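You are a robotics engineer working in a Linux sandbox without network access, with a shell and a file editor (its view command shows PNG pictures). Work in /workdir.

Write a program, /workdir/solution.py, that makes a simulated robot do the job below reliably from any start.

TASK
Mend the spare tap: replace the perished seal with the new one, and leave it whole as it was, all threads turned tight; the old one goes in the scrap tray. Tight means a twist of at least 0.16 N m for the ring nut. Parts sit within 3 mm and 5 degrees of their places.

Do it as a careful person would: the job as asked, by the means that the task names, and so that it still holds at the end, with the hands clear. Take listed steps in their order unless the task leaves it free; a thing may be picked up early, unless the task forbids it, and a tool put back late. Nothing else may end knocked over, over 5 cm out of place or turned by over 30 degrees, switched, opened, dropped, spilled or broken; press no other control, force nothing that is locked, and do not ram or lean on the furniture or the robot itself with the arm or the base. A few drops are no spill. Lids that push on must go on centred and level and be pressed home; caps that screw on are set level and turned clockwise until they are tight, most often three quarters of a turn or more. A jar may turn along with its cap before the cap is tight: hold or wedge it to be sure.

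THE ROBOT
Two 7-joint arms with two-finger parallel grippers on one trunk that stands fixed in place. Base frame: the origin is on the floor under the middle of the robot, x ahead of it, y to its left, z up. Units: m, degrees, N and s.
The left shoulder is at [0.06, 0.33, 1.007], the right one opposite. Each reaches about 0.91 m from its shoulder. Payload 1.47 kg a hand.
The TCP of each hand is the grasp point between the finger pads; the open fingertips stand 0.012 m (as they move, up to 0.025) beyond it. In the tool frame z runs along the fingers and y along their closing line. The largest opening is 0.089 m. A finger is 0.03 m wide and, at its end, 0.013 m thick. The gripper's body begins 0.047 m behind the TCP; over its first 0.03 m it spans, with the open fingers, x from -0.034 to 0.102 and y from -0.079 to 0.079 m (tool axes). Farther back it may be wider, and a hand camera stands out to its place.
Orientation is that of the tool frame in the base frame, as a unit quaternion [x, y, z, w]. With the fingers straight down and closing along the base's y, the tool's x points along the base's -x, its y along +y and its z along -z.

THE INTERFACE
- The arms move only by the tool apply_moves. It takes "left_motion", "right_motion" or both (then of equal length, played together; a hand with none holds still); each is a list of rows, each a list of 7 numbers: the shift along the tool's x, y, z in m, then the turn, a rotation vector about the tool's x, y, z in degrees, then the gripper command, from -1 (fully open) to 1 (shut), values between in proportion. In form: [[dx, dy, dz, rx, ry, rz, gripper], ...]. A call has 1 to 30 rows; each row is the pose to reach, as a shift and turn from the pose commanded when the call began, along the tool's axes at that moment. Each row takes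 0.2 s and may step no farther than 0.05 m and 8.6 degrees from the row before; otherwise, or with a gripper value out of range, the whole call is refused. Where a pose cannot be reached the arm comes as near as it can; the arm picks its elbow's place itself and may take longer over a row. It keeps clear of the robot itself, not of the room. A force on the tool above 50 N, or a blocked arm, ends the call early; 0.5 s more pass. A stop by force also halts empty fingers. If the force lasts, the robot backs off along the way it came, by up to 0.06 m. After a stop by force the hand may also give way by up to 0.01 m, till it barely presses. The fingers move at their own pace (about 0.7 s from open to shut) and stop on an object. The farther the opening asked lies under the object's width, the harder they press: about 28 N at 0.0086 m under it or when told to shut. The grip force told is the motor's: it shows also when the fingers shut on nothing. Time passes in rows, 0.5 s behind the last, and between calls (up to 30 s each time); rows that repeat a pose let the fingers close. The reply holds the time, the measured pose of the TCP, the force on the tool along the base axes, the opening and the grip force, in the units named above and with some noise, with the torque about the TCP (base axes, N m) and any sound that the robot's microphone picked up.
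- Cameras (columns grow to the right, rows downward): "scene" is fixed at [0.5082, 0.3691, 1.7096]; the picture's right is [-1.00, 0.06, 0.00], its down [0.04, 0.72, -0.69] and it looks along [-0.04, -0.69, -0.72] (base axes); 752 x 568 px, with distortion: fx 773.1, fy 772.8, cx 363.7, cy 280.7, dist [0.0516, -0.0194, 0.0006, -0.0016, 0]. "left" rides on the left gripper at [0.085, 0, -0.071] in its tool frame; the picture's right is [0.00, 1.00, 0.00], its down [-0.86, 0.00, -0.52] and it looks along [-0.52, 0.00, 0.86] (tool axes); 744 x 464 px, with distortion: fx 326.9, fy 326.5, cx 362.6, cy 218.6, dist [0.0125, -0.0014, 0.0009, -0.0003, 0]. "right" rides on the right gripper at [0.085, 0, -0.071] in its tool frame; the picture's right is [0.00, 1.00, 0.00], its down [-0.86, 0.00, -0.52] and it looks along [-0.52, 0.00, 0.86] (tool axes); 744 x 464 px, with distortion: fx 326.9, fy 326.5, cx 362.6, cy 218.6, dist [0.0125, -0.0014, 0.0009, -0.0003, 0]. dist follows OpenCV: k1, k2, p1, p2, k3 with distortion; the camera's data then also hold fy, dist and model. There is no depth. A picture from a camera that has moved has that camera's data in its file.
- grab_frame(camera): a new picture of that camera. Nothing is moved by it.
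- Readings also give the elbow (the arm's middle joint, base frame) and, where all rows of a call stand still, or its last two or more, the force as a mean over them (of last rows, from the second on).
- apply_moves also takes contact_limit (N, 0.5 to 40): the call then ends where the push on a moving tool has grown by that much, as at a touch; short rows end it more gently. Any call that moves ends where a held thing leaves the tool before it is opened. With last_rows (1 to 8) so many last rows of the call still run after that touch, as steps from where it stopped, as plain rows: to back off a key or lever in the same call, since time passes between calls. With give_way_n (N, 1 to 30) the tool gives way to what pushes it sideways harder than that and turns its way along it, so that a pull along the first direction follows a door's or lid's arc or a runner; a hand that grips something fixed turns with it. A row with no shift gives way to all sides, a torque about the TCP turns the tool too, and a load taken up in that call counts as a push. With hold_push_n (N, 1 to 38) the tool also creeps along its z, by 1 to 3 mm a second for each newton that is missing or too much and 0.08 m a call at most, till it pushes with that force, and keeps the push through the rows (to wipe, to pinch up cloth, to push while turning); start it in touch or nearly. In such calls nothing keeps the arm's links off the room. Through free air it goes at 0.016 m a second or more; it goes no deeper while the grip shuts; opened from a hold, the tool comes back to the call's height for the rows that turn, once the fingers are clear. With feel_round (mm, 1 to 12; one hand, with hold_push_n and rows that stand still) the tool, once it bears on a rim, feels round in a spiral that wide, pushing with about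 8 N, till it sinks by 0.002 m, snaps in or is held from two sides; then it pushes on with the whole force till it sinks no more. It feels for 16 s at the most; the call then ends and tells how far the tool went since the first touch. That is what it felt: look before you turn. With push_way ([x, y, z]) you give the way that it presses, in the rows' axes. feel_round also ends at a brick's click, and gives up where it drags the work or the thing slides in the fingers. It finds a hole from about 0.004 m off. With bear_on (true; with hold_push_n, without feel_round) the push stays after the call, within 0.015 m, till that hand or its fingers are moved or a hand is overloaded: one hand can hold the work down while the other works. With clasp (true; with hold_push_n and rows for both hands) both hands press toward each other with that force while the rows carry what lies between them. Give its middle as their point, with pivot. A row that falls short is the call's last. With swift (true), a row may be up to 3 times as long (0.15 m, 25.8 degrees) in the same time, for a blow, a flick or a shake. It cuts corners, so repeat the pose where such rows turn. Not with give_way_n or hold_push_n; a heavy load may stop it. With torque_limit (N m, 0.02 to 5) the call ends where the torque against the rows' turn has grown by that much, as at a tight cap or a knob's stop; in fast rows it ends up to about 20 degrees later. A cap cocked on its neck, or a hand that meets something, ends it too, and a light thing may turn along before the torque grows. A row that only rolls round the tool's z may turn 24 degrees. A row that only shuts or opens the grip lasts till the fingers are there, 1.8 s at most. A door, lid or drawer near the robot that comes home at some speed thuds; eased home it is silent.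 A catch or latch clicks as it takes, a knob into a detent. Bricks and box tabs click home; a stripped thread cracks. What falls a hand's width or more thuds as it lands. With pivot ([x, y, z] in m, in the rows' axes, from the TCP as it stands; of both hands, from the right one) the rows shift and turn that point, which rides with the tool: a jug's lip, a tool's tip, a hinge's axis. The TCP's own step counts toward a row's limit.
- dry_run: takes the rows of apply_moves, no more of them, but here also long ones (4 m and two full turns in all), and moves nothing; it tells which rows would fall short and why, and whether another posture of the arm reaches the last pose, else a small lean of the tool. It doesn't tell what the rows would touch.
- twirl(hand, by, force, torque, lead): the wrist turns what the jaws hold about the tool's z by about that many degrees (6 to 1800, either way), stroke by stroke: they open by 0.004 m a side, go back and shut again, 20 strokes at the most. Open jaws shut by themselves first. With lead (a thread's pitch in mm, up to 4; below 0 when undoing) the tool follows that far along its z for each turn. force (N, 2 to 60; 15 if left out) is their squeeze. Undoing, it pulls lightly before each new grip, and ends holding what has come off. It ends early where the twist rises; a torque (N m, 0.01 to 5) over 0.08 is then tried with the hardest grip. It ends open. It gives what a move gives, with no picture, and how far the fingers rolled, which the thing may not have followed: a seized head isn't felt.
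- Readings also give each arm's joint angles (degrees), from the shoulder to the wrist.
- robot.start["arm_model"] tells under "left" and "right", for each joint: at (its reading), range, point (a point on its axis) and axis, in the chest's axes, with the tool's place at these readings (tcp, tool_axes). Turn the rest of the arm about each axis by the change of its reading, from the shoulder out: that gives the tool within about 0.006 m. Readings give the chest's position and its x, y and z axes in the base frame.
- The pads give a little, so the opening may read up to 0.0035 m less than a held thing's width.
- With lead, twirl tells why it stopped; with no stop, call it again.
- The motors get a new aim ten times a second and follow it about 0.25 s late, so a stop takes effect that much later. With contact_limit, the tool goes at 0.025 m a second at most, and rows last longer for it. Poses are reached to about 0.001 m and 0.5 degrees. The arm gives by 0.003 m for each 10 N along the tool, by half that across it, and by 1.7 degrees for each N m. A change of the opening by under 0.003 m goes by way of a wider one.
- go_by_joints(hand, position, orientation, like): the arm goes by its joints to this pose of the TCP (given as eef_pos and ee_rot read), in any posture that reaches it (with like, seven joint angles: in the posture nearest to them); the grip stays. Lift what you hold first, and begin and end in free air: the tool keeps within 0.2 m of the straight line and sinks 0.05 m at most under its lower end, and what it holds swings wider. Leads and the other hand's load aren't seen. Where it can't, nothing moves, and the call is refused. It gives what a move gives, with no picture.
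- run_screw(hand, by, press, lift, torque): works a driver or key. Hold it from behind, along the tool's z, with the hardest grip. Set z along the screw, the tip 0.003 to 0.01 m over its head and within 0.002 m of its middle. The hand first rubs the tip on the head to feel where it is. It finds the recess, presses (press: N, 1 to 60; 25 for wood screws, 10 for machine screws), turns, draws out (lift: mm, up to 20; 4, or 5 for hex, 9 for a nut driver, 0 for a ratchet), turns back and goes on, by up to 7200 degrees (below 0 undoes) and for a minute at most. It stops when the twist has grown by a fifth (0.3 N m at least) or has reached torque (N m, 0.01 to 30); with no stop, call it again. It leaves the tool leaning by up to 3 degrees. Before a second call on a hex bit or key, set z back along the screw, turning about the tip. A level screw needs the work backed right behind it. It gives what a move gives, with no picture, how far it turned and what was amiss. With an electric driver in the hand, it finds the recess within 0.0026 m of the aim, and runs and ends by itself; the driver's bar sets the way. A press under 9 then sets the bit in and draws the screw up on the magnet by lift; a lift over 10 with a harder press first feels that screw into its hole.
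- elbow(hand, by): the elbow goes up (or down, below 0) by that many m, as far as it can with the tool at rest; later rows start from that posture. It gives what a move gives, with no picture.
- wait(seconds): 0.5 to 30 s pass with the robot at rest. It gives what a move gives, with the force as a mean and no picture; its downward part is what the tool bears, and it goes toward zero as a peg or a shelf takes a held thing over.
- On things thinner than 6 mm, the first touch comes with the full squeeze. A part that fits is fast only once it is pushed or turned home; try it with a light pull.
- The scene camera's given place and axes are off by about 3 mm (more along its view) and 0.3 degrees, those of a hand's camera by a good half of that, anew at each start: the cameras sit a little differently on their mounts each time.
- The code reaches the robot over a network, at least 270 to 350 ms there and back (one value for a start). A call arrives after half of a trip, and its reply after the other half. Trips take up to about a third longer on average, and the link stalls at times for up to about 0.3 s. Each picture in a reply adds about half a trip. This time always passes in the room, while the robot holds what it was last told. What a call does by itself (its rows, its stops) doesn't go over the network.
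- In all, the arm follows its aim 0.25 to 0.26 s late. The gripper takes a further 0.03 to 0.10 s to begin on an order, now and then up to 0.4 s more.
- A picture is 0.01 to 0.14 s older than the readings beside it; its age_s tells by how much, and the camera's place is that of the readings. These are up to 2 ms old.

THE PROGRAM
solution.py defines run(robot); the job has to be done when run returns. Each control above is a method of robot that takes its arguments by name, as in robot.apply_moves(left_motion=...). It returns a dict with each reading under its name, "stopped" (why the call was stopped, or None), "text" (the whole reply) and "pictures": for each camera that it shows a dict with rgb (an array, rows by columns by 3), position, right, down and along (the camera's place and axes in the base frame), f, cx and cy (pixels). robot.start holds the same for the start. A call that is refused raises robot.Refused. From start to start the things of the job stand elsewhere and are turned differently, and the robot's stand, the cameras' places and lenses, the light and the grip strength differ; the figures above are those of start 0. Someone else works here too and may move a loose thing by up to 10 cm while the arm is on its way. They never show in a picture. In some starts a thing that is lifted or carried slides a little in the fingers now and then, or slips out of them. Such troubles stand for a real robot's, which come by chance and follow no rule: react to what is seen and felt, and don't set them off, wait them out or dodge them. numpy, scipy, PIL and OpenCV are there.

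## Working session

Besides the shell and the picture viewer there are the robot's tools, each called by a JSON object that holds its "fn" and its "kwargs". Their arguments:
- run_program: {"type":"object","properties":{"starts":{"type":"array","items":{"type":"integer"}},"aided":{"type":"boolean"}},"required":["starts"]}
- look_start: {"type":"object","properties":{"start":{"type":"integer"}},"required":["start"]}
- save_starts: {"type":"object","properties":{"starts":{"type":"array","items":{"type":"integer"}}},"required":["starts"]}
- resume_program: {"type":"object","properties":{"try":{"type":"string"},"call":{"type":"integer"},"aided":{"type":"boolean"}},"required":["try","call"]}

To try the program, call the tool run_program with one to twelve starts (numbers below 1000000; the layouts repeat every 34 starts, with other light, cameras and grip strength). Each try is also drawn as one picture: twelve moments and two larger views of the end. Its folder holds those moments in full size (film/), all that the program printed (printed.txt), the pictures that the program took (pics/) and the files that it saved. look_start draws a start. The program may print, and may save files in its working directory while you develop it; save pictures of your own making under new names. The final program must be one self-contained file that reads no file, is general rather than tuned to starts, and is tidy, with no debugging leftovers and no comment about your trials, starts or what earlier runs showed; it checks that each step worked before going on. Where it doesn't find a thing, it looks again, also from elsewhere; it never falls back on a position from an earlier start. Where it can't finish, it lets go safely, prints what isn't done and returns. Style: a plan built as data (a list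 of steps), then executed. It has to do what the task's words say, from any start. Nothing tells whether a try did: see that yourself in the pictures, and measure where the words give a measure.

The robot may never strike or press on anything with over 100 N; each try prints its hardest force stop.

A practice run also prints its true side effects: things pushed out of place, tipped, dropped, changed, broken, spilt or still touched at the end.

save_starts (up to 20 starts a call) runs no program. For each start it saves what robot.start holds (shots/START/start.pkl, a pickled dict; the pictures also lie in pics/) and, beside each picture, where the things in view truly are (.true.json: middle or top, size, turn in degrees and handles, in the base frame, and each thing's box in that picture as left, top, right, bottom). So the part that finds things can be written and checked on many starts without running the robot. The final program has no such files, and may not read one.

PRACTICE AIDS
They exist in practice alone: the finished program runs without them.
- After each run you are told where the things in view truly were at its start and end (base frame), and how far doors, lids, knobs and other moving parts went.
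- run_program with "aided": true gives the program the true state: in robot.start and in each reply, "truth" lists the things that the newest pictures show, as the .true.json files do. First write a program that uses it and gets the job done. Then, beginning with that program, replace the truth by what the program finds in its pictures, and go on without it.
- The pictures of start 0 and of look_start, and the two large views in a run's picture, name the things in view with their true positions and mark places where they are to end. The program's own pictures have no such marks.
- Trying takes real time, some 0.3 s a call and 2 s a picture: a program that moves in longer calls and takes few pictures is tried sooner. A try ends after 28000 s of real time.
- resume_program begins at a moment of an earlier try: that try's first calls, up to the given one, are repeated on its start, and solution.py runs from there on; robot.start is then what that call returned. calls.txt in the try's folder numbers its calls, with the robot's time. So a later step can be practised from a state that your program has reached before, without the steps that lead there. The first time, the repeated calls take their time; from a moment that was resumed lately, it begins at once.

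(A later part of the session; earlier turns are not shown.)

{"fn": "run_program", "kwargs": {"starts": [35,44,67], "aided": true}}

```text
start 35: the program ran to its end; ended at 731 s after 314 calls; force stops 0; side effects: none; picture: runs/016_start35/film.png
truly, at the start (base frame, m): new seal middle [0.368, -0.105, 0.904], turned -77.0 degrees; swivel spout middle [0.49, 0.004, 1.0], turned -90.0 degrees; slip ring middle [0.49, -0.059, 1.014], turned -90.0 degrees; tap shroud middle [0.49, -0.06, 1.036], turned -90.0 degrees; tap handle middle [0.456, -0.06, 1.07], turned -90.0 degrees; perished seal middle [0.49, -0.06, 0.964], turned -90.0 degrees; scrap top [0.509, -0.217, 0.904], turned 146.0 degrees
truly, at the end (base frame, m): new seal middle [0.49, -0.06, 0.964], turned -95.0 degrees; swivel spout middle [0.496, 0.003, 1.0], turned -95.0 degrees; slip ring middle [0.49, -0.06, 1.015], turned -97.0 degrees; tap shroud middle [0.49, -0.06, 1.036], turned -90.0 degrees; tap handle middle [0.456, -0.06, 1.07], turned -90.0 degrees; perished seal middle [0.509, -0.216, 0.908], turned -61.0 degrees; scrap top [0.509, -0.217, 0.904], turned 146.0 degrees; scrap tray middle [0.509, -0.217, 0.911], turned 146.0 degrees
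truly, parts that move: kettle switch turns from 0 (shut) to 14 (open) degrees: 0 at the start, 0 to 0 on the way, 0 at the end; kitchen scale tare button slides from 0 (shut) to 2 (open) mm: -0 at the start, -0 to -0 on the way, -0 at the end; middle cupboard drawer slides from 0 (shut) to 473 (open) mm: 0 at the start, 0 to 0 on the way, 0 at the end; left pan cupboard door turns from 0 (shut) to 108 (open) degrees: 0 at the start, 0 to 0 on the way, 0 at the end
slid shroud 38 [-1.4 -0.2 -0.7] 0
slid ring nut 97 [-1.5  0.4  0.8] 0
moved old seal 147 [ 0.509 -0.216  0.908] 0
moved spout 176 [0.489 0.004 0.999] 2
moved slip ring 190 [ 0.49  -0.06   1.015] 2
moved ring nut 278 [ 0.49  -0.06   1.026] 0

start 44: the program ran to its end; ended at 708 s after 311 calls; force stops 0; side effects: none; picture: runs/016_start44/film.png
truly, at the start (base frame, m): new seal middle [0.545, 0.072, 0.904], turned -40.0 degrees; swivel spout middle [0.59, 0.004, 1.0], turned -90.0 degrees; slip ring middle [0.59, -0.059, 1.014], turned -90.0 degrees; tap shroud middle [0.59, -0.06, 1.036], turned -90.0 degrees; tap handle middle [0.556, -0.06, 1.07], turned -90.0 degrees; perished seal middle [0.59, -0.06, 0.964], turned -90.0 degrees; scrap top [0.615, -0.27, 0.904], turned -62.0 degrees
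truly, at the end (base frame, m): new seal middle [0.59, -0.061, 0.964], turned -55.0 degrees; swivel spout middle [0.595, 0.004, 1.0], turned -94.0 degrees; slip ring middle [0.59, -0.06, 1.014], turned -128.0 degrees; tap shroud middle [0.59, -0.06, 1.036], turned 30.0 degrees; tap handle middle [0.556, -0.06, 1.07], turned -90.0 degrees; perished seal middle [0.614, -0.27, 0.908], turned -92.0 degrees; scrap top [0.615, -0.27, 0.904], turned -62.0 degrees; scrap tray middle [0.615, -0.27, 0.911], turned -62.0 degrees
truly, parts that move: kettle switch turns from 0 (shut) to 14 (open) degrees: 0 at the start, 0 to 0 on the way, 0 at the end; kettle lid turns from 0 (shut) to 82 (open) degrees: -0 at the start, -0 to -0 on the way, -0 at the end; kitchen scale tare button slides from 0 (shut) to 2 (open) mm: -0 at the start, -0 to -0 on the way, -0 at the end; left pan cupboard door turns from 0 (shut) to 108 (open) degrees: 0 at the start, 0 to 0 on the way, 0 at the end; middle cupboard drawer slides from 0 (shut) to 473 (open) mm: 0 at the start, 0 to 0 on the way, 0 at the end
slid shroud 37 [0.6 1.2 1.1] 0
slid old seal 141 [1.2 0.9 0.6] 0
moved old seal 151 [ 0.614 -0.27   0.908] 0
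slid slip ring 187 [1.  1.7 0.1] 0
moved slip ring 195 [ 0.59  -0.06   1.014] 0
slid ring nut 204 [-0.3  1.4  1.1] 0
moved ring nut 275 [ 0.59  -0.06   1.026] 0
slid shroud 284 [-1.1  0.6  1.1] 0

start 67: the program ran to its end; ended at 406 s after 171 calls; force stops 0; side effects: none; picture: runs/016_start67/film.png
truly, at the start (base frame, m): new seal middle [0.561, -0.353, 0.904], turned 134.0 degrees; swivel spout middle [0.54, 0.004, 1.0], turned -90.0 degrees; slip ring middle [0.54, -0.059, 1.014], turned -90.0 degrees; tap shroud middle [0.54, -0.06, 1.036], turned -90.0 degrees; tap handle middle [0.506, -0.06, 1.07], turned -90.0 degrees; perished seal middle [0.54, -0.06, 0.964], turned -90.0 degrees; scrap top [0.581, -0.234, 0.904], turned -77.0 degrees; scrap tray middle [0.581, -0.234, 0.911], turned -77.0 degrees
truly, at the end (base frame, m): new seal middle [0.541, -0.061, 1.03], turned 106.0 degrees; swivel spout middle [0.676, -0.409, 0.928], turned 30.0 degrees; slip ring middle [0.45, 0.046, 0.904], turned 31.0 degrees; ring nut middle [0.646, -0.347, 0.907], turned -153.0 degrees; tap shroud middle [0.645, -0.122, 0.915], turned -121.0 degrees; tap handle middle [0.463, -0.18, 0.917], turned -30.0 degrees; perished seal middle [0.582, -0.236, 0.908], turned -106.0 degrees; scrap top [0.581, -0.234, 0.904], turned -77.0 degrees; scrap tray middle [0.581, -0.234, 0.911], turned -77.0 degrees; kettle switch middle [0.793, -0.138, 0.938], turned to 0.0 degrees (shut 0.0, open 14.0); kettle lid middle [0.891, -0.086, 1.115], turned to -0.0 degrees (shut 0.0, open 82.0); kettle middle [0.89, -0.114, 1.014], turned -90.0 degrees; kitchen scale tare button middle [0.794, 0.135, 0.919], slid to -0.0 (shut 0.0, open 0.002); kettle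 base middle [0.89, -0.082, 0.911], turned -90.0 degrees; teapot lid middle [0.852, -0.353, 1.029], turned -60.0 degrees
truly, parts that move: kettle switch turns from 0 (shut) to 14 (open) degrees: 0 at the start, 0 to 0 on the way, 0 at the end; kettle lid turns from 0 (shut) to 82 (open) degrees: -0 at the start, -0 to -0 on the way, -0 at the end; kitchen scale tare button slides from 0 (shut) to 2 (open) mm: -0 at the start, -0 to -0 on the way, -0 at the end; left pan cupboard door turns from 0 (shut) to 108 (open) degrees: 0 at the start, 0 to 0 on the way, 0 at the end; right pan cupboard door turns from 0 (shut) to 108 (open) degrees: 0 at the start, 0 to 0 on the way, 0 at the end
slid shroud 37 [-0.4 -1.9  0.1] 0
slid ring nut 98 [-0.8 -2.4 -0.1] 0
slid slip ring 110 [ 1.  -1.7 -0.1] 1
slid slip ring 112 [-0.8  1.5 -0.1] 1
slid old seal 143 [ 0.4 -1.6 -0.8] 0
moved old seal 150 [ 0.582 -0.236  0.908] 0
slid new seal 159 [ 0.  -2.  -0.6] 0
TIPPED new seal [ 0.541 -0.061  1.03 ] 18
exit
```

```bash
cd /workdir && f=runs/016_start35/log.txt; S='s/ q \[[^]]*\] e [-0-9.]*//; s/stopped in row/ST/; s/\(right hand\): //; s/the force on the tool changed.*//; s/the torque grew.*/TQ/'
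awk '/STEP tighten/{p=1} p' $f | sed -E "$S" | grep -v " op 0.05[78]" | cut -c1-130 | awk 'NR>4' | grep -v "^[0-9]* \[[0-9]*\] [13]  .*op 0.04[0-9]*$" | head -60; echo; grep -A14 "STEP tighten" $f >/dev/null;  awk '/STEP tighten/{p=1} /STEP put_on ..shroud/{p=0} p' $f | tail -22 | sed -E "$S" | cut -c1-110; grep "short by\|fast\|hpol" runs/016_start*/log.txt | sed -E "$S" | cut -c14-120
```

```text
208 [497] 13 c [ 0.4904 -0.0601  1.0536] y30 l0 F [-0.19, 0.12, -0.06] T -0.02 op 0.0641
214 [511] 17 ht [ 0.4902 -0.0599  1.052 ] y-134 l0 F [-0.05, 0.35, 2.82] T -0.02 op 0.046
nut z 1.0258326078600075
219 [526] 17 ht [ 0.4901 -0.0602  1.0491] y-134 l0 F [-0.35, 0.03, 2.72] T 0.03 op 0.0456
nut z 1.0237196024575859
224 [539] 17 ht [ 0.4899 -0.0602  1.0476] y-134 l0 F [-0.64, 0.46, 3.32] T 0.01 op 0.0457
nut z 1.0217749090918042
229 [553] 17 ht [ 0.4899 -0.0599  1.0455] y-134 l0 F [0.02, 0.15, 2.78] T 0.01 op 0.0455
nut z 1.019777043275273
234 [567] 17 ht [ 0.4898 -0.0602  1.0437] y-134 l0 F [-0.85, -2.32, 3.12] T 0.04 op 0.0454
nut z 1.0180191204306106
239 [584] 30 ht [ 0.4908 -0.0593  1.0427] y33 l0 F [4.04, 2.01, 2.32] T 0.03 op 0.0449
240 [590] 30 ht [ 0.4892 -0.0606  1.042 ] y-134 l0 F [-1.51, -2.75, 3.33] T 0.01 op 0.0449
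nut z 1.0161723185157354
245 [601] 30 ht [ 0.4907 -0.0599  1.0413] y-161 l0 F [-0.9, -0.3, 0.8] T -0.08 op 0.0449 ST 2 TQ
nut z 1.0158167411892693
276 [648] 1  [ 0.4904 -0.0597  1.0414] y169 l0 F [0.63, -0.49, 0.25] T 0.03 op 0.0601
277 [649] 5  [ 0.4906 -0.0607  1.0952] y170 l0 F [-0.42, -0.05, 0.2] T 0.01 op 0.0601
278 pic right ['locate', 'ring nut']
  RELOCATED ring nut [ 0.49  -0.06   1.019] from [ 0.4909 -0.0606  1.0158] 0
STEP put_on ['shroud']
279 [656] 22  [ 0.6167 -0.3178  0.9963] y8 l0 F [0.4, -0.4, -0.5] T -0.01 op 0.0739
280 [658] 4  [ 0.6226 -0.3297  0.9956] y0 l0 F [0.27, -0.45, -0.04] T 0.01 op 0.0739
281 pic right ['locate', 'shroud']
282 [659] 1  [ 0.6237 -0.3297  0.9712] y0 l0 F [0.4, -0.5, 0.0] T 0.01 op 0.0739
283 [663] 14 c [ 0.626  -0.33    0.9266] y0 l0 F [0.03, 0.3, -0.11] T 0.03 op 0.0739
284 [665] 1  [ 0.626  -0.3299  0.9266] y-0 l0 F [-0.05, -0.06, 0.13] T -0.02 op 0.0548
285 [668] 8  [ 0.625  -0.3299  1.0035] y-0 l0 F [-0.28, 0.06, -0.05] T 0.01 op 0.0548
286 pic right ['held', 'shroud']
  in hand off [-1.1855  0.0034  0.528 ] tilt 0 0
287 [675] 28  [ 0.4921 -0.0584  1.1033] y30 l0 F [0.03, 0.2, -0.32] T 0.02 op 0.0548
288 pic right ['held', 'shroud']
  in hand off [-0.3198 -1.2294  0.2969] tilt 0 0
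289 [678] 3  [ 0.491  -0.0594  1.1032] y30 l0 F [0.03, 0.02, -0.48] T -0.02 op 0.0548
290 [682] 18 c [ 0.4897 -0.0602  1.0468] y30 l0 F [0.0, 0.5, -1.4] T 0.01 op 0.0548 heard: snap ST 17 
short by 0.00010900456315354745
291 [684] 4 c [ 0.4896 -0.0602  1.0468] y30 l0 F [-2.84, -1.82, 7.59] T 0.02 op 0.0548
short by -0.006000000000000227
292 [685] 3  [ 0.4896 -0.0602  1.0468] y30 l0 F [-4.8, -2.54, 6.87] T 0.09 op 0.0548
293 [687] 5 c [ 0.4897 -0.0602  1.0468] y30 l0 F [-0.4, -0.2, 0.0] T 0.07 op 0.0548 ST 4 
fast True
294 [688] 1  [ 0.4897 -0.0602  1.0469] y30 l0 F [-0.12, -0.15, 0.12] T -0.02 op 0.07
295 [690] 5  [ 0.4895 -0.0592  1.0941] y30 l0 F [0.0, -0.15, 0.14] T -0.02 op 0.07
296 pic right ['locate', 'shroud']
STEP put_on ['handle']
297 [694] 9  [ 0.6084 -0.107   1.0416] y30 l0 F [0.2, -0.01, -0.57] T 0.01 op 0.0559
298 pic right ['locate', 'handle']
299 [696] 3  [ 0.6088 -0.1066  0.9727] y30 l0 F [0.4, 0.4, 0.3] T -0.05 op 0.0559
300 [700] 14 c [ 0.6103 -0.105   0.9267] y30 l0 F [-0.38, 0.13, -0.35] T -0.03 op 0.0559
301 [702] 1  [ 0.6103 -0.1049  0.9269] y30 l0 F [0.06, 0.3, -0.08] T 0.03 op 0.0379
302 [705] 9  [ 0.6116 -0.1044  1.0285] y30 l0 F [0.17, 0.11, -0.61] T 0.0 op 0.0379
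303 pic right ['held', 'handle']
  in hand off [-0.8031 -1.0297 -0.0806] tilt 0 1
304 [712] 24  [ 0.4891 -0.0595  1.1041] y180 l0 F [-0.16, 0.08, -0.48] T 0.03 op 0.0379
305 pic right ['held', 'handle']
  in hand off [ 0.3858 -0.2877 -0.6338] tilt 0 1
306 [714] 3  [ 0.4901 -0.0598  1.104 ] y180 l0 F [0.35, 0.21, -0.71] T 0.03 op 0.0379
307 [716] 9 c [ 0.4898 -0.06    1.08  ] y-180 l0 F [1.1, 0.0, -2.7] T 0.11 op 0.0379 heard: snap ST 8 
short by -0.000518401349379749
308 [718] 4 c [ 0.4898 -0.06    1.08  ] y-180 l0 F [-2.41, -2.86, 5.66] T 0.12 op 0.0379

258 [620] 3  [ 0.4908 -0.06    1.0412] y-173 l0 F [0.21, -0.15, -0.27] T 0.09 op 0.0449
259 [622] 3  [ 0.4908 -0.06    1.0412] y-174 l0 F [0.03, -0.41, -0.19] T 0.08 op 0.0449
260 [624] 3  [ 0.4908 -0.06    1.0412] y-175 l0 F [0.3, -0.26, -0.2] T 0.06 op 0.0449
261 [625] 3  [ 0.4908 -0.0601  1.0412] y-176 l0 F [0.52, -0.04, 0.13] T 0.1 op 0.0449
262 [626] 3  [ 0.4908 -0.06    1.0412] y-177 l0 F [0.44, 0.03, -0.16] T 0.08 op 0.0449
263 [628] 3  [ 0.4909 -0.0601  1.0412] y-178 l0 F [-0.07, -0.06, 0.11] T 0.1 op 0.0449
264 [630] 3  [ 0.4909 -0.0601  1.0412] y-179 l0 F [0.17, -0.44, -0.39] T 0.12 op 0.0449
265 [631] 3  [ 0.4909 -0.0601  1.0412] y180 l0 F [2.78, 0.69, -0.15] T 0.08 op 0.0449
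266 [632] 3  [ 0.4908 -0.0601  1.0413] y179 l0 F [3.11, 0.87, 0.19] T 0.06 op 0.0449
267 [634] 3  [ 0.4908 -0.0601  1.0413] y178 l0 F [2.62, 0.99, 0.21] T 0.1 op 0.0449
268 [636] 3  [ 0.4908 -0.0602  1.0413] y177 l0 F [0.6, 0.39, 0.29] T 0.09 op 0.0449
269 [637] 3  [ 0.4908 -0.0602  1.0413] y176 l0 F [-0.39, 0.1, -0.06] T 0.04 op 0.0449
270 [639] 3  [ 0.4908 -0.0602  1.0413] y175 l0 F [0.27, -0.19, -0.07] T 0.07 op 0.0449
271 [640] 3  [ 0.4909 -0.0602  1.0413] y174 l0 F [-1.27, -2.28, 0.24] T 0.09 op 0.0449
272 [642] 3  [ 0.4909 -0.0602  1.0413] y173 l0 F [-0.03, -0.53, -0.14] T 0.05 op 0.0449
273 [643] 3  [ 0.4909 -0.0602  1.0413] y172 l0 F [-0.04, -0.58, 0.33] T 0.05 op 0.0449
274 [645] 3  [ 0.4908 -0.0602  1.0413] y171 l0 F [2.96, 0.92, 0.11] T 0.06 op 0.0449
275 [646] 3  [ 0.4908 -0.0602  1.0413] y170 l0 F [1.97, -1.63, -0.07] T 0.08 op 0.0449
276 [648] 1  [ 0.4904 -0.0597  1.0414] y169 l0 F [0.63, -0.49, 0.25] T 0.03 op 0.0601
277 [649] 5  [ 0.4906 -0.0607  1.0952] y170 l0 F [-0.42, -0.05, 0.2] T 0.01 op 0.0601
278 pic right ['locate', 'ring nut']
  RELOCATED ring nut [ 0.49  -0.06   1.019] from [ 0.4909 -0.0606  1.0158] 0
t35/log.txt:2 [10] 0 hpol [ 0.3975 -0.1152  1.2296] y32 l12 F [0.2, 0.2, 0.8] T -0.01 op 0.0887
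t35/log.txt:short by 0.00020439370689007141
t35/log.txt:short by 0.035638254134600755
t35/log.txt:short by 0.020155917738746476
t35/log.txt:short by 0.00866366515293926
t35/log.txt:short by 0.00010900456315354745
t35/log.txt:short by -0.006000000000000227
t35/log.txt:fast True
t35/log.txt:short by -0.000518401349379749
t35/log.txt:short by -0.006000000000000005
t35/log.txt:fast True
t44/log.txt:2 [9] 0 hpol [ 0.4162 -0.1484  1.2294] y27 l12 F [-1.1, -0.6, -0.4] T 0.04 op 0.0887
t44/log.txt:110 [259] 0 hpol [ 0.5905 -0.0602  1.1016] y60 l0 F [0.5, 0.1, -0.4] T -0.02 op 0.0475
t44/log.txt:111 [260] 0 hpol [ 0.5909 -0.06    1.1008] y60 l0 F [0.1, -0.4, 0.1] T 0.0 op 0.0475
t44/log.txt:142 [335] 0 hpol [ 0.5821 -0.0645  1.1024] y30 l55 F [-0.4, -0.1, -0.4] T 0.02 op 0.0473
t44/log.txt:143 [336] 0 hpol [ 0.5818 -0.0644  1.1019] y30 l55 F [-0.8, 0.4, -0.2] T 0.01 op 0.0473
t44/log.txt:144 [338] 0 hpol [ 0.5819 -0.0642  1.1024] y30 l55 F [-0.2, 0.1, 0.1] T -0.01 op 0.0473
t44/log.txt:short by -0.00013960629310982853
t44/log.txt:short by 0.001001397832286921
t44/log.txt:short by 0.00727087703225715
t44/log.txt:short by 0.008449364509395707
t44/log.txt:short by -0.0004038314501735307
t44/log.txt:short by -0.006000000000000227
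t44/log.txt:fast True
t44/log.txt:short by 0.0007893124038840238
t44/log.txt:short by -0.006000000000000005
t44/log.txt:fast True
t67/log.txt:2 [10] 0 hpol [ 0.4085 -0.1341  1.2195] y29 l12 F [-0.5, 0.1, -0.1] T -0.01 op 0.0889
t67/log.txt:126 [308] 0 hpol [ 0.5404 -0.0055  1.1195] y-90 l0 F [-0.1, -0.2, -1.6] T 0.03 op 0.0207
t67/log.txt:127 [309] 0 hpol [ 0.5403 -0.0046  1.12  ] y-90 l0 F [0.6, 0.2, -2.3] T -0.01 op 0.0207
t67/log.txt:short by 0.028587393647211634
```

```bash
cd /workdir; ls; cat build.sh; wc -l src/*.py dev/*.py; cat src/a_geom.py src/c_parts.py
```

```text
build.sh
dev
pics
runs
shots
solution.py
src
start0
tab.py
#!/bin/bash
# usage: build.sh [extra files...]
cd /workdir && cat src/*.py "$@" > solution.py && python3 -c "import ast;ast.parse(open('solution.py').read())" && wc -l solution.py
   98 src/a_geom.py
  147 src/b_view.py
   74 src/c_parts.py
  224 src/d_arm.py
  335 src/f_job.py
   87 dev/a1.py
   28 dev/cam.py
   18 dev/e1.py
   18 dev/e2.py
   16 dev/e3.py
   14 dev/e4.py
   29 dev/e5.py
   34 dev/hooks.py
   18 dev/kin.py
   51 dev/lib0.py
   69 dev/m1.py
   65 dev/mock.py
   15 dev/mont.py
   29 dev/s1.py
   50 dev/stubs.py
   45 dev/t1.py
   64 dev/t2.py
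   18 dev/t3.py
   15 dev/t4.py
 1561 total
"""Mends the spare tap: strips it, changes the seal and puts it together again."""
from dataclasses import dataclass, field
from functools import lru_cache
from itertools import combinations, product, takewhile

import cv2
import numpy as np
from scipy import ndimage
from scipy.optimize import least_squares, minimize
from scipy.spatial.transform import Rotation


class Setback(Exception):
    """A step went wrong in a way that another go may mend."""


# ---------------------------------------------------------------- geometry

UP = np.array([0.0, 0.0, 1.0])


def turn(degrees):
    """Rotation matrix of a rotation vector."""
    return cv2.Rodrigues(np.radians(degrees, dtype=float))[0]


def pose(position=(0, 0, 0), axes=np.eye(3)):
    matrix = np.eye(4)
    matrix[:3, :3], matrix[:3, 3] = axes, position
    return matrix


def nudge(six):
    """Pose of a shift (m) and a rotation vector (degrees)."""
    return pose(six[:3], turn(six[3:]))


def six_of(matrix):
    return np.r_[matrix[:3, 3], Rotation.from_matrix(matrix[:3, :3]).as_rotvec(degrees=True)]


def apply(matrix, points):
    return points @ matrix[:3, :3].T + matrix[:3, 3]


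def raised(matrix, by):
    return pose(UP * by) @ matrix


def heading(degrees):
    angle = np.radians(degrees)
    return np.stack([np.cos(angle), np.sin(angle), 0 * angle], -1)


def bearing(vector):
    return np.degrees(np.arctan2(vector[1], vector[0]))


def wrap(degrees):
    return (degrees + 180) % 360 - 180


def upright(position, yaw=0.0):
    return pose(position, turn(UP * yaw))


def tilt_of(matrix):
    return np.degrees(np.arccos(np.clip(matrix[2, 2], -1, 1)))


FINGERS_DOWN = np.diag([1.0, -1.0, -1.0])


def tool(position, yaw, lean=0.0):
    """Tool pose with the camera towards yaw and the fingers leaning that way."""
    return pose(position, turn(UP * yaw) @ turn([0, -lean, 0]) @ FINGERS_DOWN)


def swing_and_yaw(matrix):
    """Splits a tool's orientation into its lean (a rotation vector) and its yaw."""
    back = -matrix[:3, 2]
    axis = np.cross(UP, back)
    size = np.linalg.norm(axis)
    swing = axis / max(size, 1e-9) * np.degrees(np.arctan2(size, back[2]))
    return swing, bearing(turn(-swing) @ matrix[:3, 0])


def grid(centre, half, step):
    """A level square of points round the centre."""
    ticks = np.arange(-round(half / step), round(half / step) + 1) * step
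    x, y = np.meshgrid(ticks, ticks, indexing="ij")
    return np.stack([x, y, 0 * x], -1) + centre


def blur(image, sigma):
    return cv2.GaussianBlur(image, (0, 0), sigma)


# ---------------------------------------------------------------- the tap and its parts

@dataclass(eq=False)
class Part:
    """A part's frame lies at the bottom of its bore, with x along its lever or tube."""

    name: str
    width: float            # where the fingers hold it
    seat: float             # height of its place on the tap over the worktop
    bite: float             # height of the fingertips over its underside
    bulk: list              # upright columns (x, y, radius, top) that enclose it
    round: bool = True
    rest: np.ndarray = field(default_factory=lambda: np.eye(4))     # how it stands on the worktop
    pose: np.ndarray = None
    yaw: float = 0.0        # its heading on the tap


POST_TOP, SPINDLE_TOP = 0.133, 0.167
THREAD_PITCH, THREAD_LENGTH = 0.0015, 0.0092
TUBE_RISE, TUBE_GRIP = 17, np.array([0.055, 0, 0.030])
TAP_BULK = [(0, 0, 0.056, 0.03), (0, 0, 0.033, 0.04), (0, 0, 0.024, 0.06), (0, 0, 0.017, 0.143),
            (0, 0, 0.007, SPINDLE_TOP), (-0.06, 0, 0.007, 0.025),
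            *((-0.074, y, 0.007, 0.025) for y in (0, -0.014, -0.028, -0.042))]
TRAY_HALF, TRAY_FLOOR, TRAY_RIM = (0.06, 0.045), 0.004, 0.022
TRAY_BULK = [(x, y, 0.003, TRAY_RIM) for x in np.linspace(-0.057, 0.057, 11) for y in np.linspace(-0.042, 0.042, 8)
             if abs(x) > 0.056 or abs(y) > 0.041]


def make_parts():
    ring = [(0, 0, 0.024, 0.008)]
    lever = [(x, 0, 0.012, 0.033) for x in (0.025, 0.042, 0.059, 0.076)]
    tube = [(x, 0, 0.012, 0.026 + 0.3 * x) for x in np.arange(0.035, 0.145, 0.015)]
    nose_down = pose([0.0245, 0, 0], turn([0, 7, 0])) @ pose([-0.0245, 0, 0])
    parts = [
        Part("handle", 0.038, 0.153, 0.003, [(0, 0, 0.019, 0.03), *lever], round=False),
        Part("shroud", 0.056, 0.120, 0.005, [(0, 0, 0.028, 0.031)]),
        Part("ring nut", 0.046, 0.1185, 0.003, [(0, 0, 0.023, 0.014)]),
        Part("slip ring", 0.048, 0.110, 0.0015, ring),
        Part("spout", 0.021, 0.068, 0.0, [(0, 0, 0.0245, 0.042), *tube], round=False, rest=nose_down),
        Part("old seal", 0.048, 0.060, 0.0012, ring),
        Part("new seal", 0.048, 0.060, 0.0015, ring),
    ]
    return {part.name: part for part in parts}


def placed(bulk, where):
    """Columns (x, y, radius, top) in the base frame."""
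    bulk = np.array(bulk)
    tops = apply(where, bulk[:, [0, 1, 3]])
    return np.c_[tops[:, :2], bulk[:, 2], tops[:, 2] + bulk[:, 2] * np.sin(np.radians(tilt_of(where)))]


def underside(part):
    """Points round the foot of each of the part's columns."""
    return np.concatenate([[x, y, 0] + radius * heading(np.arange(0, 360, 45)) for x, y, radius, _ in part.bulk])


def grips(part):
    """Ways to hold a part: (cost, tool pose in the part's frame)."""
    if part.name == "spout":
        tube = turn([0, -TUBE_RISE, 0])[:, 0]
        for roll in 0, -12, 12, -24, 24:
            yield abs(roll) * 2e-4, pose(TUBE_GRIP, turn(tube * roll)) @ tool(UP * 0.014, 180)
        return
    ways = product(range(0, 360, 15), (0, 15, 30, 55)) if part.round else product((0, -20, 20), (0, -20, 20))
    for yaw, lean in ways:
        # The fingers' lowest corner goes where the pads cover most of the part's flank.
        side = np.copysign(0.015, lean)
        corner = -0.004 / np.tan(np.radians(2 * lean)) if lean else -side
        at_corner = tool(heading(yaw) * corner + UP * part.bite, yaw, lean)
        cost = abs(lean) * 2e-4 + (0 if part.round else abs(yaw) * 3e-5)
        yield cost, at_corner @ pose([side, 0, -fingertip(part.width)])
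```

```bash
cd /workdir; cat src/b_view.py
```

```text
# ---------------------------------------------------------------- pictures

class View:
    """A white-balanced picture with the camera that took it."""

    def __init__(self, picture, mount=np.eye(4)):
        axes = np.transpose([picture["right"], picture["down"], picture["along"]])
        self.given = pose(picture["position"], axes)
        self.pose = self.given @ mount
        self.focal = np.array([picture["f"], picture["fy"]])
        self.middle = np.array([picture["cx"], picture["cy"]])
        self.dist = picture["dist"]
        rgb = picture["rgb"].astype(np.float32)
        light = rgb.mean(2, keepdims=True)
        exposed = (light[..., 0] > 25) & (light[..., 0] < 235)
        self.rgb = rgb / np.median((rgb / (light + 1e-3))[exposed], 0)
        self.shade = np.log(self.rgb.mean(2) + 15)

    def project(self, points):
        local = (points - self.pose[:3, 3]) @ self.pose[:3, :3]
        x, y = np.moveaxis(local[..., :2] / np.maximum(local[..., 2:], 1e-3), -1, 0)
        k1, k2, p1, p2, _ = self.dist
        r = np.minimum(x * x + y * y, 3)
        gain = 1 + k1 * r + k2 * r * r + 2 * p1 * y + 2 * p2 * x
        return np.stack([x * gain + p2 * r, y * gain + p1 * r], -1) * self.focal + self.middle

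    def sample(self, image, points, outside=0.0):
        """The image's values where a two-dimensional array of points shows."""
        pixels = self.project(points).astype(np.float32)
        return cv2.remap(image, pixels, None, cv2.INTER_LINEAR, borderValue=[outside] * 3)

    def texture(self, points):
        """The fine grain on a grid of points, with strong edges damped."""
        flat = self.sample(self.shade, points, np.nan)
        return np.tanh(np.nan_to_num(blur(flat, 0.8) - blur(flat, 3)) / 0.08)

    def tint(self, colour):
        """How much each pixel is of that colour, from 0 to 1."""
        r, g, b = cv2.split(blur(self.rgb, 0.7))
        if colour == "red":
            amount = np.minimum((r - g) / (r + 20) - 0.2, 0.6 - 1.6 * (g - b) / (abs(r - b) + 10)) / 0.25
        elif colour == "blue":
            amount = ((b - r) / (b + 20) - 0.15) / 0.3
        else:
            amount = np.minimum((g - b) / (g + 20) - 0.2, (g - 0.55 * r) / (r + 20) * 3) / 0.3
        return np.clip(amount, 0, 1)


def likeness(first, second):
    """Local correlation of two textures."""
    spread = (blur(first * first, 4) + 0.01) * (blur(second * second, 4) + 0.01)
    return blur(first * second, 4) / np.sqrt(spread)


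def find_stand(views, radius=0.053):
    """Where most views agree on the red stand of the tap, or None."""
    step, best, where = 0.005, 1.15, None
    size = 2 * round(radius / step) - 1
    disc = cv2.getStructuringElement(cv2.MORPH_ELLIPSE, (size, size)).astype(np.float32)
    reds = [view.tint("red") for view in views]
    for height in np.arange(0.6, 1.15, 0.01):
        points = grid([0.55, 0, height], 0.65, step)
        shares = [cv2.filter2D(view.sample(red, points), -1, disc / disc.sum()) for view, red in zip(views, reds)]
        votes = np.sqrt(np.maximum(shares, 0)).sum(0)
        if votes.max() > best:
            best, where = votes.max(), points.reshape(-1, 3)[votes.argmax()]
    return where


def texture_matches(views, centre, step, reach, half=14):
    """Pairs of (view, ray) that meet on the same speck of the worktop."""
    points = grid(centre, 0.26, step)
    flats = [view.texture(points) for view in views]
    wide = half + reach
    spots = range(wide, len(points) - wide, 2 * half)
    for (a, b), i, j in product(combinations(range(len(views)), 2), spots, spots):
        patch = flats[a][i - half:i + half + 1, j - half:j + half + 1]
        if not patch.all():
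            continue
        window = flats[b][i - wide:i + wide + 1, j - wide:j + wide + 1]
        score = cv2.matchTemplate(window, patch, cv2.TM_CCOEFF_NORMED)
        u, v = np.unravel_index(score.argmax(), score.shape)
        if score[u, v] > 0.65 and 0 < min(u, v) and max(u, v) < 2 * reach:
            low, top, high = np.transpose([score[u - 1:u + 2, v], score[u, v - 1:v + 2]])
            shift = np.array([u, v]) - reach + (low - high) / (2 * (low + high - 2 * top))
            ends = (views[a], points[i, j]), (views[b], points[i, j] + np.r_[shift, 0] * step)
            yield [(view.given, apply(np.linalg.inv(view.pose), point)) for view, point in ends]


def calibrate(views, centre):
    """The hand camera's error on its mount and the worktop's height."""
    unknown = np.r_[np.zeros(6), centre[2]]
    for step, reach in (0.002, 12), (0.0012, 4):
        matches = list(texture_matches(views, np.r_[centre[:2], unknown[6]], step, reach))
        if len(matches) < 25:
            raise Setback("the pictures of the worktop do not agree")
        given, rays = (np.array([[end[k] for end in match] for match in matches]) for k in (0, 1))

        def gaps(x):
            cameras = given @ nudge(x[:6])
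            ways = np.einsum("nkij,nkj->nki", cameras[..., :3, :3], rays)
            hits = cameras[..., :3, 3] + ways * ((x[6] - cameras[..., 2, 3]) / ways[..., 2])[..., None]
            return np.r_[(hits[:, 0] - hits[:, 1])[:, :2].ravel() / 0.0004, x[:3] / 0.002, x[3:6] / 0.3]

        for loss in "soft_l1", "cauchy":
            unknown = least_squares(gaps, unknown, loss=loss, x_scale=[1e-3] * 3 + [0.2] * 3 + [1e-3]).x
        for view in views:
            view.pose = view.given @ nudge(unknown[:6])
    return nudge(unknown[:6]), unknown[6]


class Worktop:
    """A map of the bare worktop: the places whose grain two views agree on."""

    STEP = 0.002

    def __init__(self, views, centre):
        self.points = grid(centre, 0.5, self.STEP)
        grains = [view.texture(self.points) for view in views]
        pairs = list(combinations(range(len(views)), 2))
        agreement = np.array([likeness(grains[a], grains[b]) for a, b in pairs])
        means = np.array([(grains[a] + grains[b]) / 2 for a, b in pairs])
        self.grain = np.take_along_axis(means, agreement.argmax(0)[None], 0)[0]
        bare = ndimage.binary_closing(agreement.max(0) > 0.65, iterations=3)
        self.bare = ndimage.binary_opening(bare, iterations=5)
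        self.footing = self.headroom = None

    def read(self, layer, points):
        cells = np.rint((points[..., :2] - self.points[0, 0, :2]) / self.STEP).astype(int)
        return layer[tuple(np.moveaxis(cells.clip(0, len(layer) - 1), -1, 0))]

    def complete(self, columns, shoulder):
        """Counts in what known things hide; the air before the worktop's edge is free for the hand."""
        known = self.bare.copy()
        for x, y, radius, _ in columns:
            known |= np.hypot(self.points[..., 0] - x, self.points[..., 1] - y) < radius + 0.03
        pieces, _ = ndimage.label(ndimage.binary_closing(known, iterations=5))
        middle = len(known) // 2
        known = pieces == pieces[middle, middle]
        outward = (self.points - shoulder) * [1, 1, 0]
        distance = np.linalg.norm(outward, axis=-1)
        before = np.any([self.read(known, shoulder + outward * k) for k in np.arange(1, 4, 0.15)], 0)
        free = known | (before & (distance < distance[middle, middle]))
        self.footing = ndimage.distance_transform_edt(known) * self.STEP
        self.headroom = (ndimage.distance_transform_edt(free) - ndimage.distance_transform_edt(~free)) * self.STEP
```

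```bash
cd /workdir; cat src/d_arm.py
```

```text
# ---------------------------------------------------------------- the arm

WIDEST = 0.089


def fingertip(opening):
    """How far the fingertips stand beyond the TCP; they swing on links of 55 mm."""
    return np.sqrt(0.055 ** 2 - (opening / 2 - 0.009) ** 2) - 0.030


@lru_cache
def hand_points(opening):
    """Points that fill the hand, in the tool frame."""
    gap = opening / 2
    halves = [
        ((-0.015, 0.015), (gap, gap + 0.013), (-0.015, fingertip(opening))),
        ((-0.018, 0.018), (gap, gap + 0.032), (-0.047, -0.018)),
        ((-0.034, 0.034), (0, 0.06 + 0.2 * opening), (-0.13, -0.047)),
        ((0.073, 0.112), (0, 0.022), (-0.10, -0.06)),
        ((-0.065, 0.08), (0, 0.03), (-0.13, -0.087)),
        ((-0.05, 0.05), (0, 0.05), (-0.22, -0.13)),
    ]
    points = []
    for box in halves:
        spacing = 0.014 if box[2][1] > -0.08 else 0.03
        ticks = [np.linspace(low, high, int(np.ceil((high - low) / spacing)) + 1) for low, high in box]
        points += [point for point in product(*ticks) if any(v in ends for v, ends in zip(point, box))]
    return np.r_[points, np.multiply(points, [1, -1, 1])]


class Arm:
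    """One arm. It keeps track of the commanded pose, from which all rows count."""

    ROLL_LIMIT = 168

    def __init__(self, robot, side):
        self.robot, self.side, self.reply = robot, side, robot.start
        self.model = {name: np.array(value) for name, value in robot.start["arm_model"][side].items()}
        self.chest = pose(robot.start["chest position"], np.transpose(robot.start["chest axes"]))
        self.shoulder = apply(self.chest, self.model["point"][1])
        self.hand_sign = 1 if side == "right" else -1
        self.aim = self.measured
        self.command = -1.0
        self.camera = np.linalg.inv(self.measured) @ View(robot.start["pictures"][side]).given
        self.mount = np.eye(4)

    def reading(self, name):
        return np.array(self.reply[f"{self.side}_{name}"])

    @property
    def measured(self):
        return pose(self.reading("eef_pos"), Rotation.from_quat(self.reading("ee_rot")).as_matrix())

    @property
    def opening(self):
        return float(self.reading("opening"))

    @property
    def force(self):
        return self.reading("mean force" if f"{self.side}_mean force" in self.reply else "force")

    @property
    def wrist_roll(self):
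        """The last joint's angle, clockwise from above."""
        return self.hand_sign * self.reading("joint angles")[6]

    def heard(self, sound):
        return any(sound in line for line in self.reply["text"].splitlines() if "heard" in line)

    def azimuth(self, position):
        return bearing(position - self.shoulder)

    def twist(self, target):
        """The hand's yaw against the plane of the arm, which the last joint has to supply."""
        return wrap(swing_and_yaw(target)[1] - self.azimuth(target[:3, 3]))

    def wrist(self, target):
        """The wrist's centre: behind the hand and set off towards the shoulder."""
        along = target[:3, 2]
        behind = target[:3, 3] - 0.247 * along
        aside = np.cross(np.cross(along, self.shoulder - behind), along)
        return behind + 0.076 * aside / np.linalg.norm(aside)

    def stretch(self, target):
        """How far the wrist has to be from the shoulder; at 0.649 the arm is straight."""
        return np.linalg.norm(self.wrist(target) - self.shoulder)

    def reaches(self, target):
        wrist = self.wrist(target) - self.shoulder
        return (np.linalg.norm(wrist) < 0.64 and np.hypot(*wrist[:2]) > 0.17
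                and abs(self.twist(target)) < self.ROLL_LIMIT)

    def drawn_in(self, target):
        """The pose moved towards the shoulder until the arm is long enough for it."""
        for _ in range(40):
            if self.stretch(target) > 0.64:
                target = pose(heading(self.azimuth(target[:3, 3])) * -0.005) @ target
        return target

    def look(self):
        """A picture from the hand's camera, with the hand's pose at that moment."""
        view = View(self.robot.grab_frame(camera=self.side)["pictures"][self.side], self.mount)
        view.hand = view.given @ np.linalg.inv(self.camera)
        return view

    def send(self, rows, **options):
        """Plays rows; tells whether a limit given in the options ended them."""
        motion = [[float(value) for value in (*row, self.command)] for row in rows]
        self.reply = self.robot.apply_moves(**{f"{self.side}_motion": motion}, **options)
        stopped, last = self.reply["stopped"], np.array(rows[-1])
        if stopped and "contact_limit" in options and "row's line" in stopped:
            reached = six_of(np.linalg.inv(self.aim) @ self.measured)
            last *= reached[:3] @ last[:3] / (last[:3] @ last[:3])
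            self.aim = self.aim @ nudge(last)
            return True
        self.aim = self.aim @ nudge(last)
        error = six_of(np.linalg.inv(self.aim) @ self.measured)
        astray = np.linalg.norm(error[:3]) > 0.012 or np.linalg.norm(error[3:]) > 5
        if stopped or astray or "hold_push_n" in options:
            self.aim = self.measured
        elif len(rows) > 2 and np.allclose(rows[-1], rows[-3]) and np.linalg.norm(self.force) < 3:
            self.aim = self.aim @ nudge(0.4 * error)
        if stopped and "torque_limit" in options and "torque grew" in stopped:
            return True
        if stopped or (astray and not options):
            raise Setback(stopped or "the arm fell short")
        return False

    def between(self, start, end, pace):
        """Poses from start to end, turning the way that the last joint allows."""
        (swing, yaw), (last_swing, _) = swing_and_yaw(start), swing_and_yaw(end)
        way = end[:3, 3] - start[:3, 3]
        by = self.twist(end) - self.twist(start) + self.azimuth(end[:3, 3]) - self.azimuth(start[:3, 3])
        count = int(max(np.linalg.norm(way) / pace, (abs(by) + np.linalg.norm(last_swing - swing)) / 8)) + 1
        return [pose(start[:3, 3] + t * way, turn(swing + t * (last_swing - swing))) @ tool(0, yaw + t * by)
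                for t in np.arange(1, count + 1) / count]

    def move(self, *targets, pace=0.03, rest=2, **options):
        poses = [self.aim]
        for target in targets:
            poses += self.between(poses[-1], target, pace)
        poses = poses[1:] + poses[-1:] * rest
        while poses:
            rows = [six_of(np.linalg.inv(self.aim) @ each) for each in poses[:30]]
            rows = list(takewhile(lambda row: np.linalg.norm(row[3:]) < 165, rows))
            if self.send(rows, **options):
                return True
            poses = poses[len(rows):]
        return False

    def feel(self, target, limit):
        """Moves gently; tells whether something stopped the hand."""
        return self.move(target, pace=0.004, contact_limit=limit)

    def roll(self, degrees, advance=0.0, pace=23, **options):
        """Turns clockwise about the tool's axis while advancing along it."""
        count = int(abs(degrees) / pace) + 1
        shares = [*np.arange(1, count + 1) / count, 1, 1]
        return self.send([np.array([0, 0, advance, 0, 0, degrees]) * share for share in shares], **options)

    def set_opening(self, opening):
        self.command = float(np.clip(1 - 2 * opening / WIDEST, -1, 1))
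        self.send([np.zeros(6)])

    def change_posture(self, target, like):
        orientation = Rotation.from_matrix(target[:3, :3]).as_quat()
        self.reply = self.robot.go_by_joints(hand=self.side, position=target[:3, 3].tolist(),
                                             orientation=orientation.tolist(), like=[float(q) for q in like])
        self.aim = self.measured
        if self.reply["stopped"]:
            raise Setback(self.reply["stopped"])

    def linkage(self, joints):
        """The tool's pose and each joint's point and axis at these readings."""
        model, link, points, axes = self.model, self.chest, [], []
        for point, axis, change in zip(model["point"], model["axis"], joints - model["at"]):
            points.append(apply(link, point))
            axes.append(link[:3, :3] @ axis)
            link = link @ pose(point, turn(axis * change)) @ pose(-point)
        return link @ pose(model["tcp"], model["tool_axes"].T), np.array(points), np.array(axes)

    def follow(self, joints, target, rounds=3):
        """The joints that reach the target with the least movement, as the arm's own control finds them."""
        for _ in range(rounds):
            hand, points, axes = self.linkage(joints)
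            error = np.r_[target[:3, 3] - hand[:3, 3], cv2.Rodrigues(target[:3, :3] @ hand[:3, :3].T)[0].ravel()]
            jacobian = np.r_[np.cross(axes, hand[:3, 3] - points).T, axes.T]
            change = np.degrees(jacobian.T @ np.linalg.solve(jacobian @ jacobian.T + 1e-5 * np.eye(6), error))
            joints = joints + change / max(1, abs(change).max() / 15)
        return joints

    def elbow_out(self, joints, path):
        """How far the elbow will stand out beyond the shoulder along a path."""
        most = -np.inf
        for target in path:
            joints = self.follow(joints, target)
            most = max(most, self.hand_sign * (self.shoulder - self.linkage(joints)[1][3])[1])
        return most

    def tuck(self, *targets):
        """Swivels the elbow so that it stays in on the way to these poses."""
        path = [self.aim]
        for target in targets:
            path += self.between(path[-1], target, 0.05)
        now = self.reading("joint angles")
        if self.elbow_out(now, path) < 0.02 and abs(now[2]) < 55:
            return
        swivels = [[now]]
        for way in 1, -1:
            steps = [now]
            for _ in range(5):
                steps = [*steps, self.follow(steps[-1] + way * np.array([-15, 0, 15, 0, 0, 0, 0]), self.aim, 6)]
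                swivels.append(steps)
        best = min(swivels, key=lambda steps: max(self.elbow_out(steps[-1], path), 0.005)
                   + 1e-3 * len(steps) + 1e-3 * max(abs(steps[-1][2]) - 40, 0))
        for joints in best[1:]:
            self.change_posture(path[0], joints)

    def unfold(self, target):
        """Goes to a pose with the elbow up and the last joint mid-range."""
        half = self.hand_sign * self.azimuth(target[:3, 3]) / 2
        self.change_posture(target, self.follow(np.array([half, -15, half, 80, 0, 90, 0]), target, 20))
```

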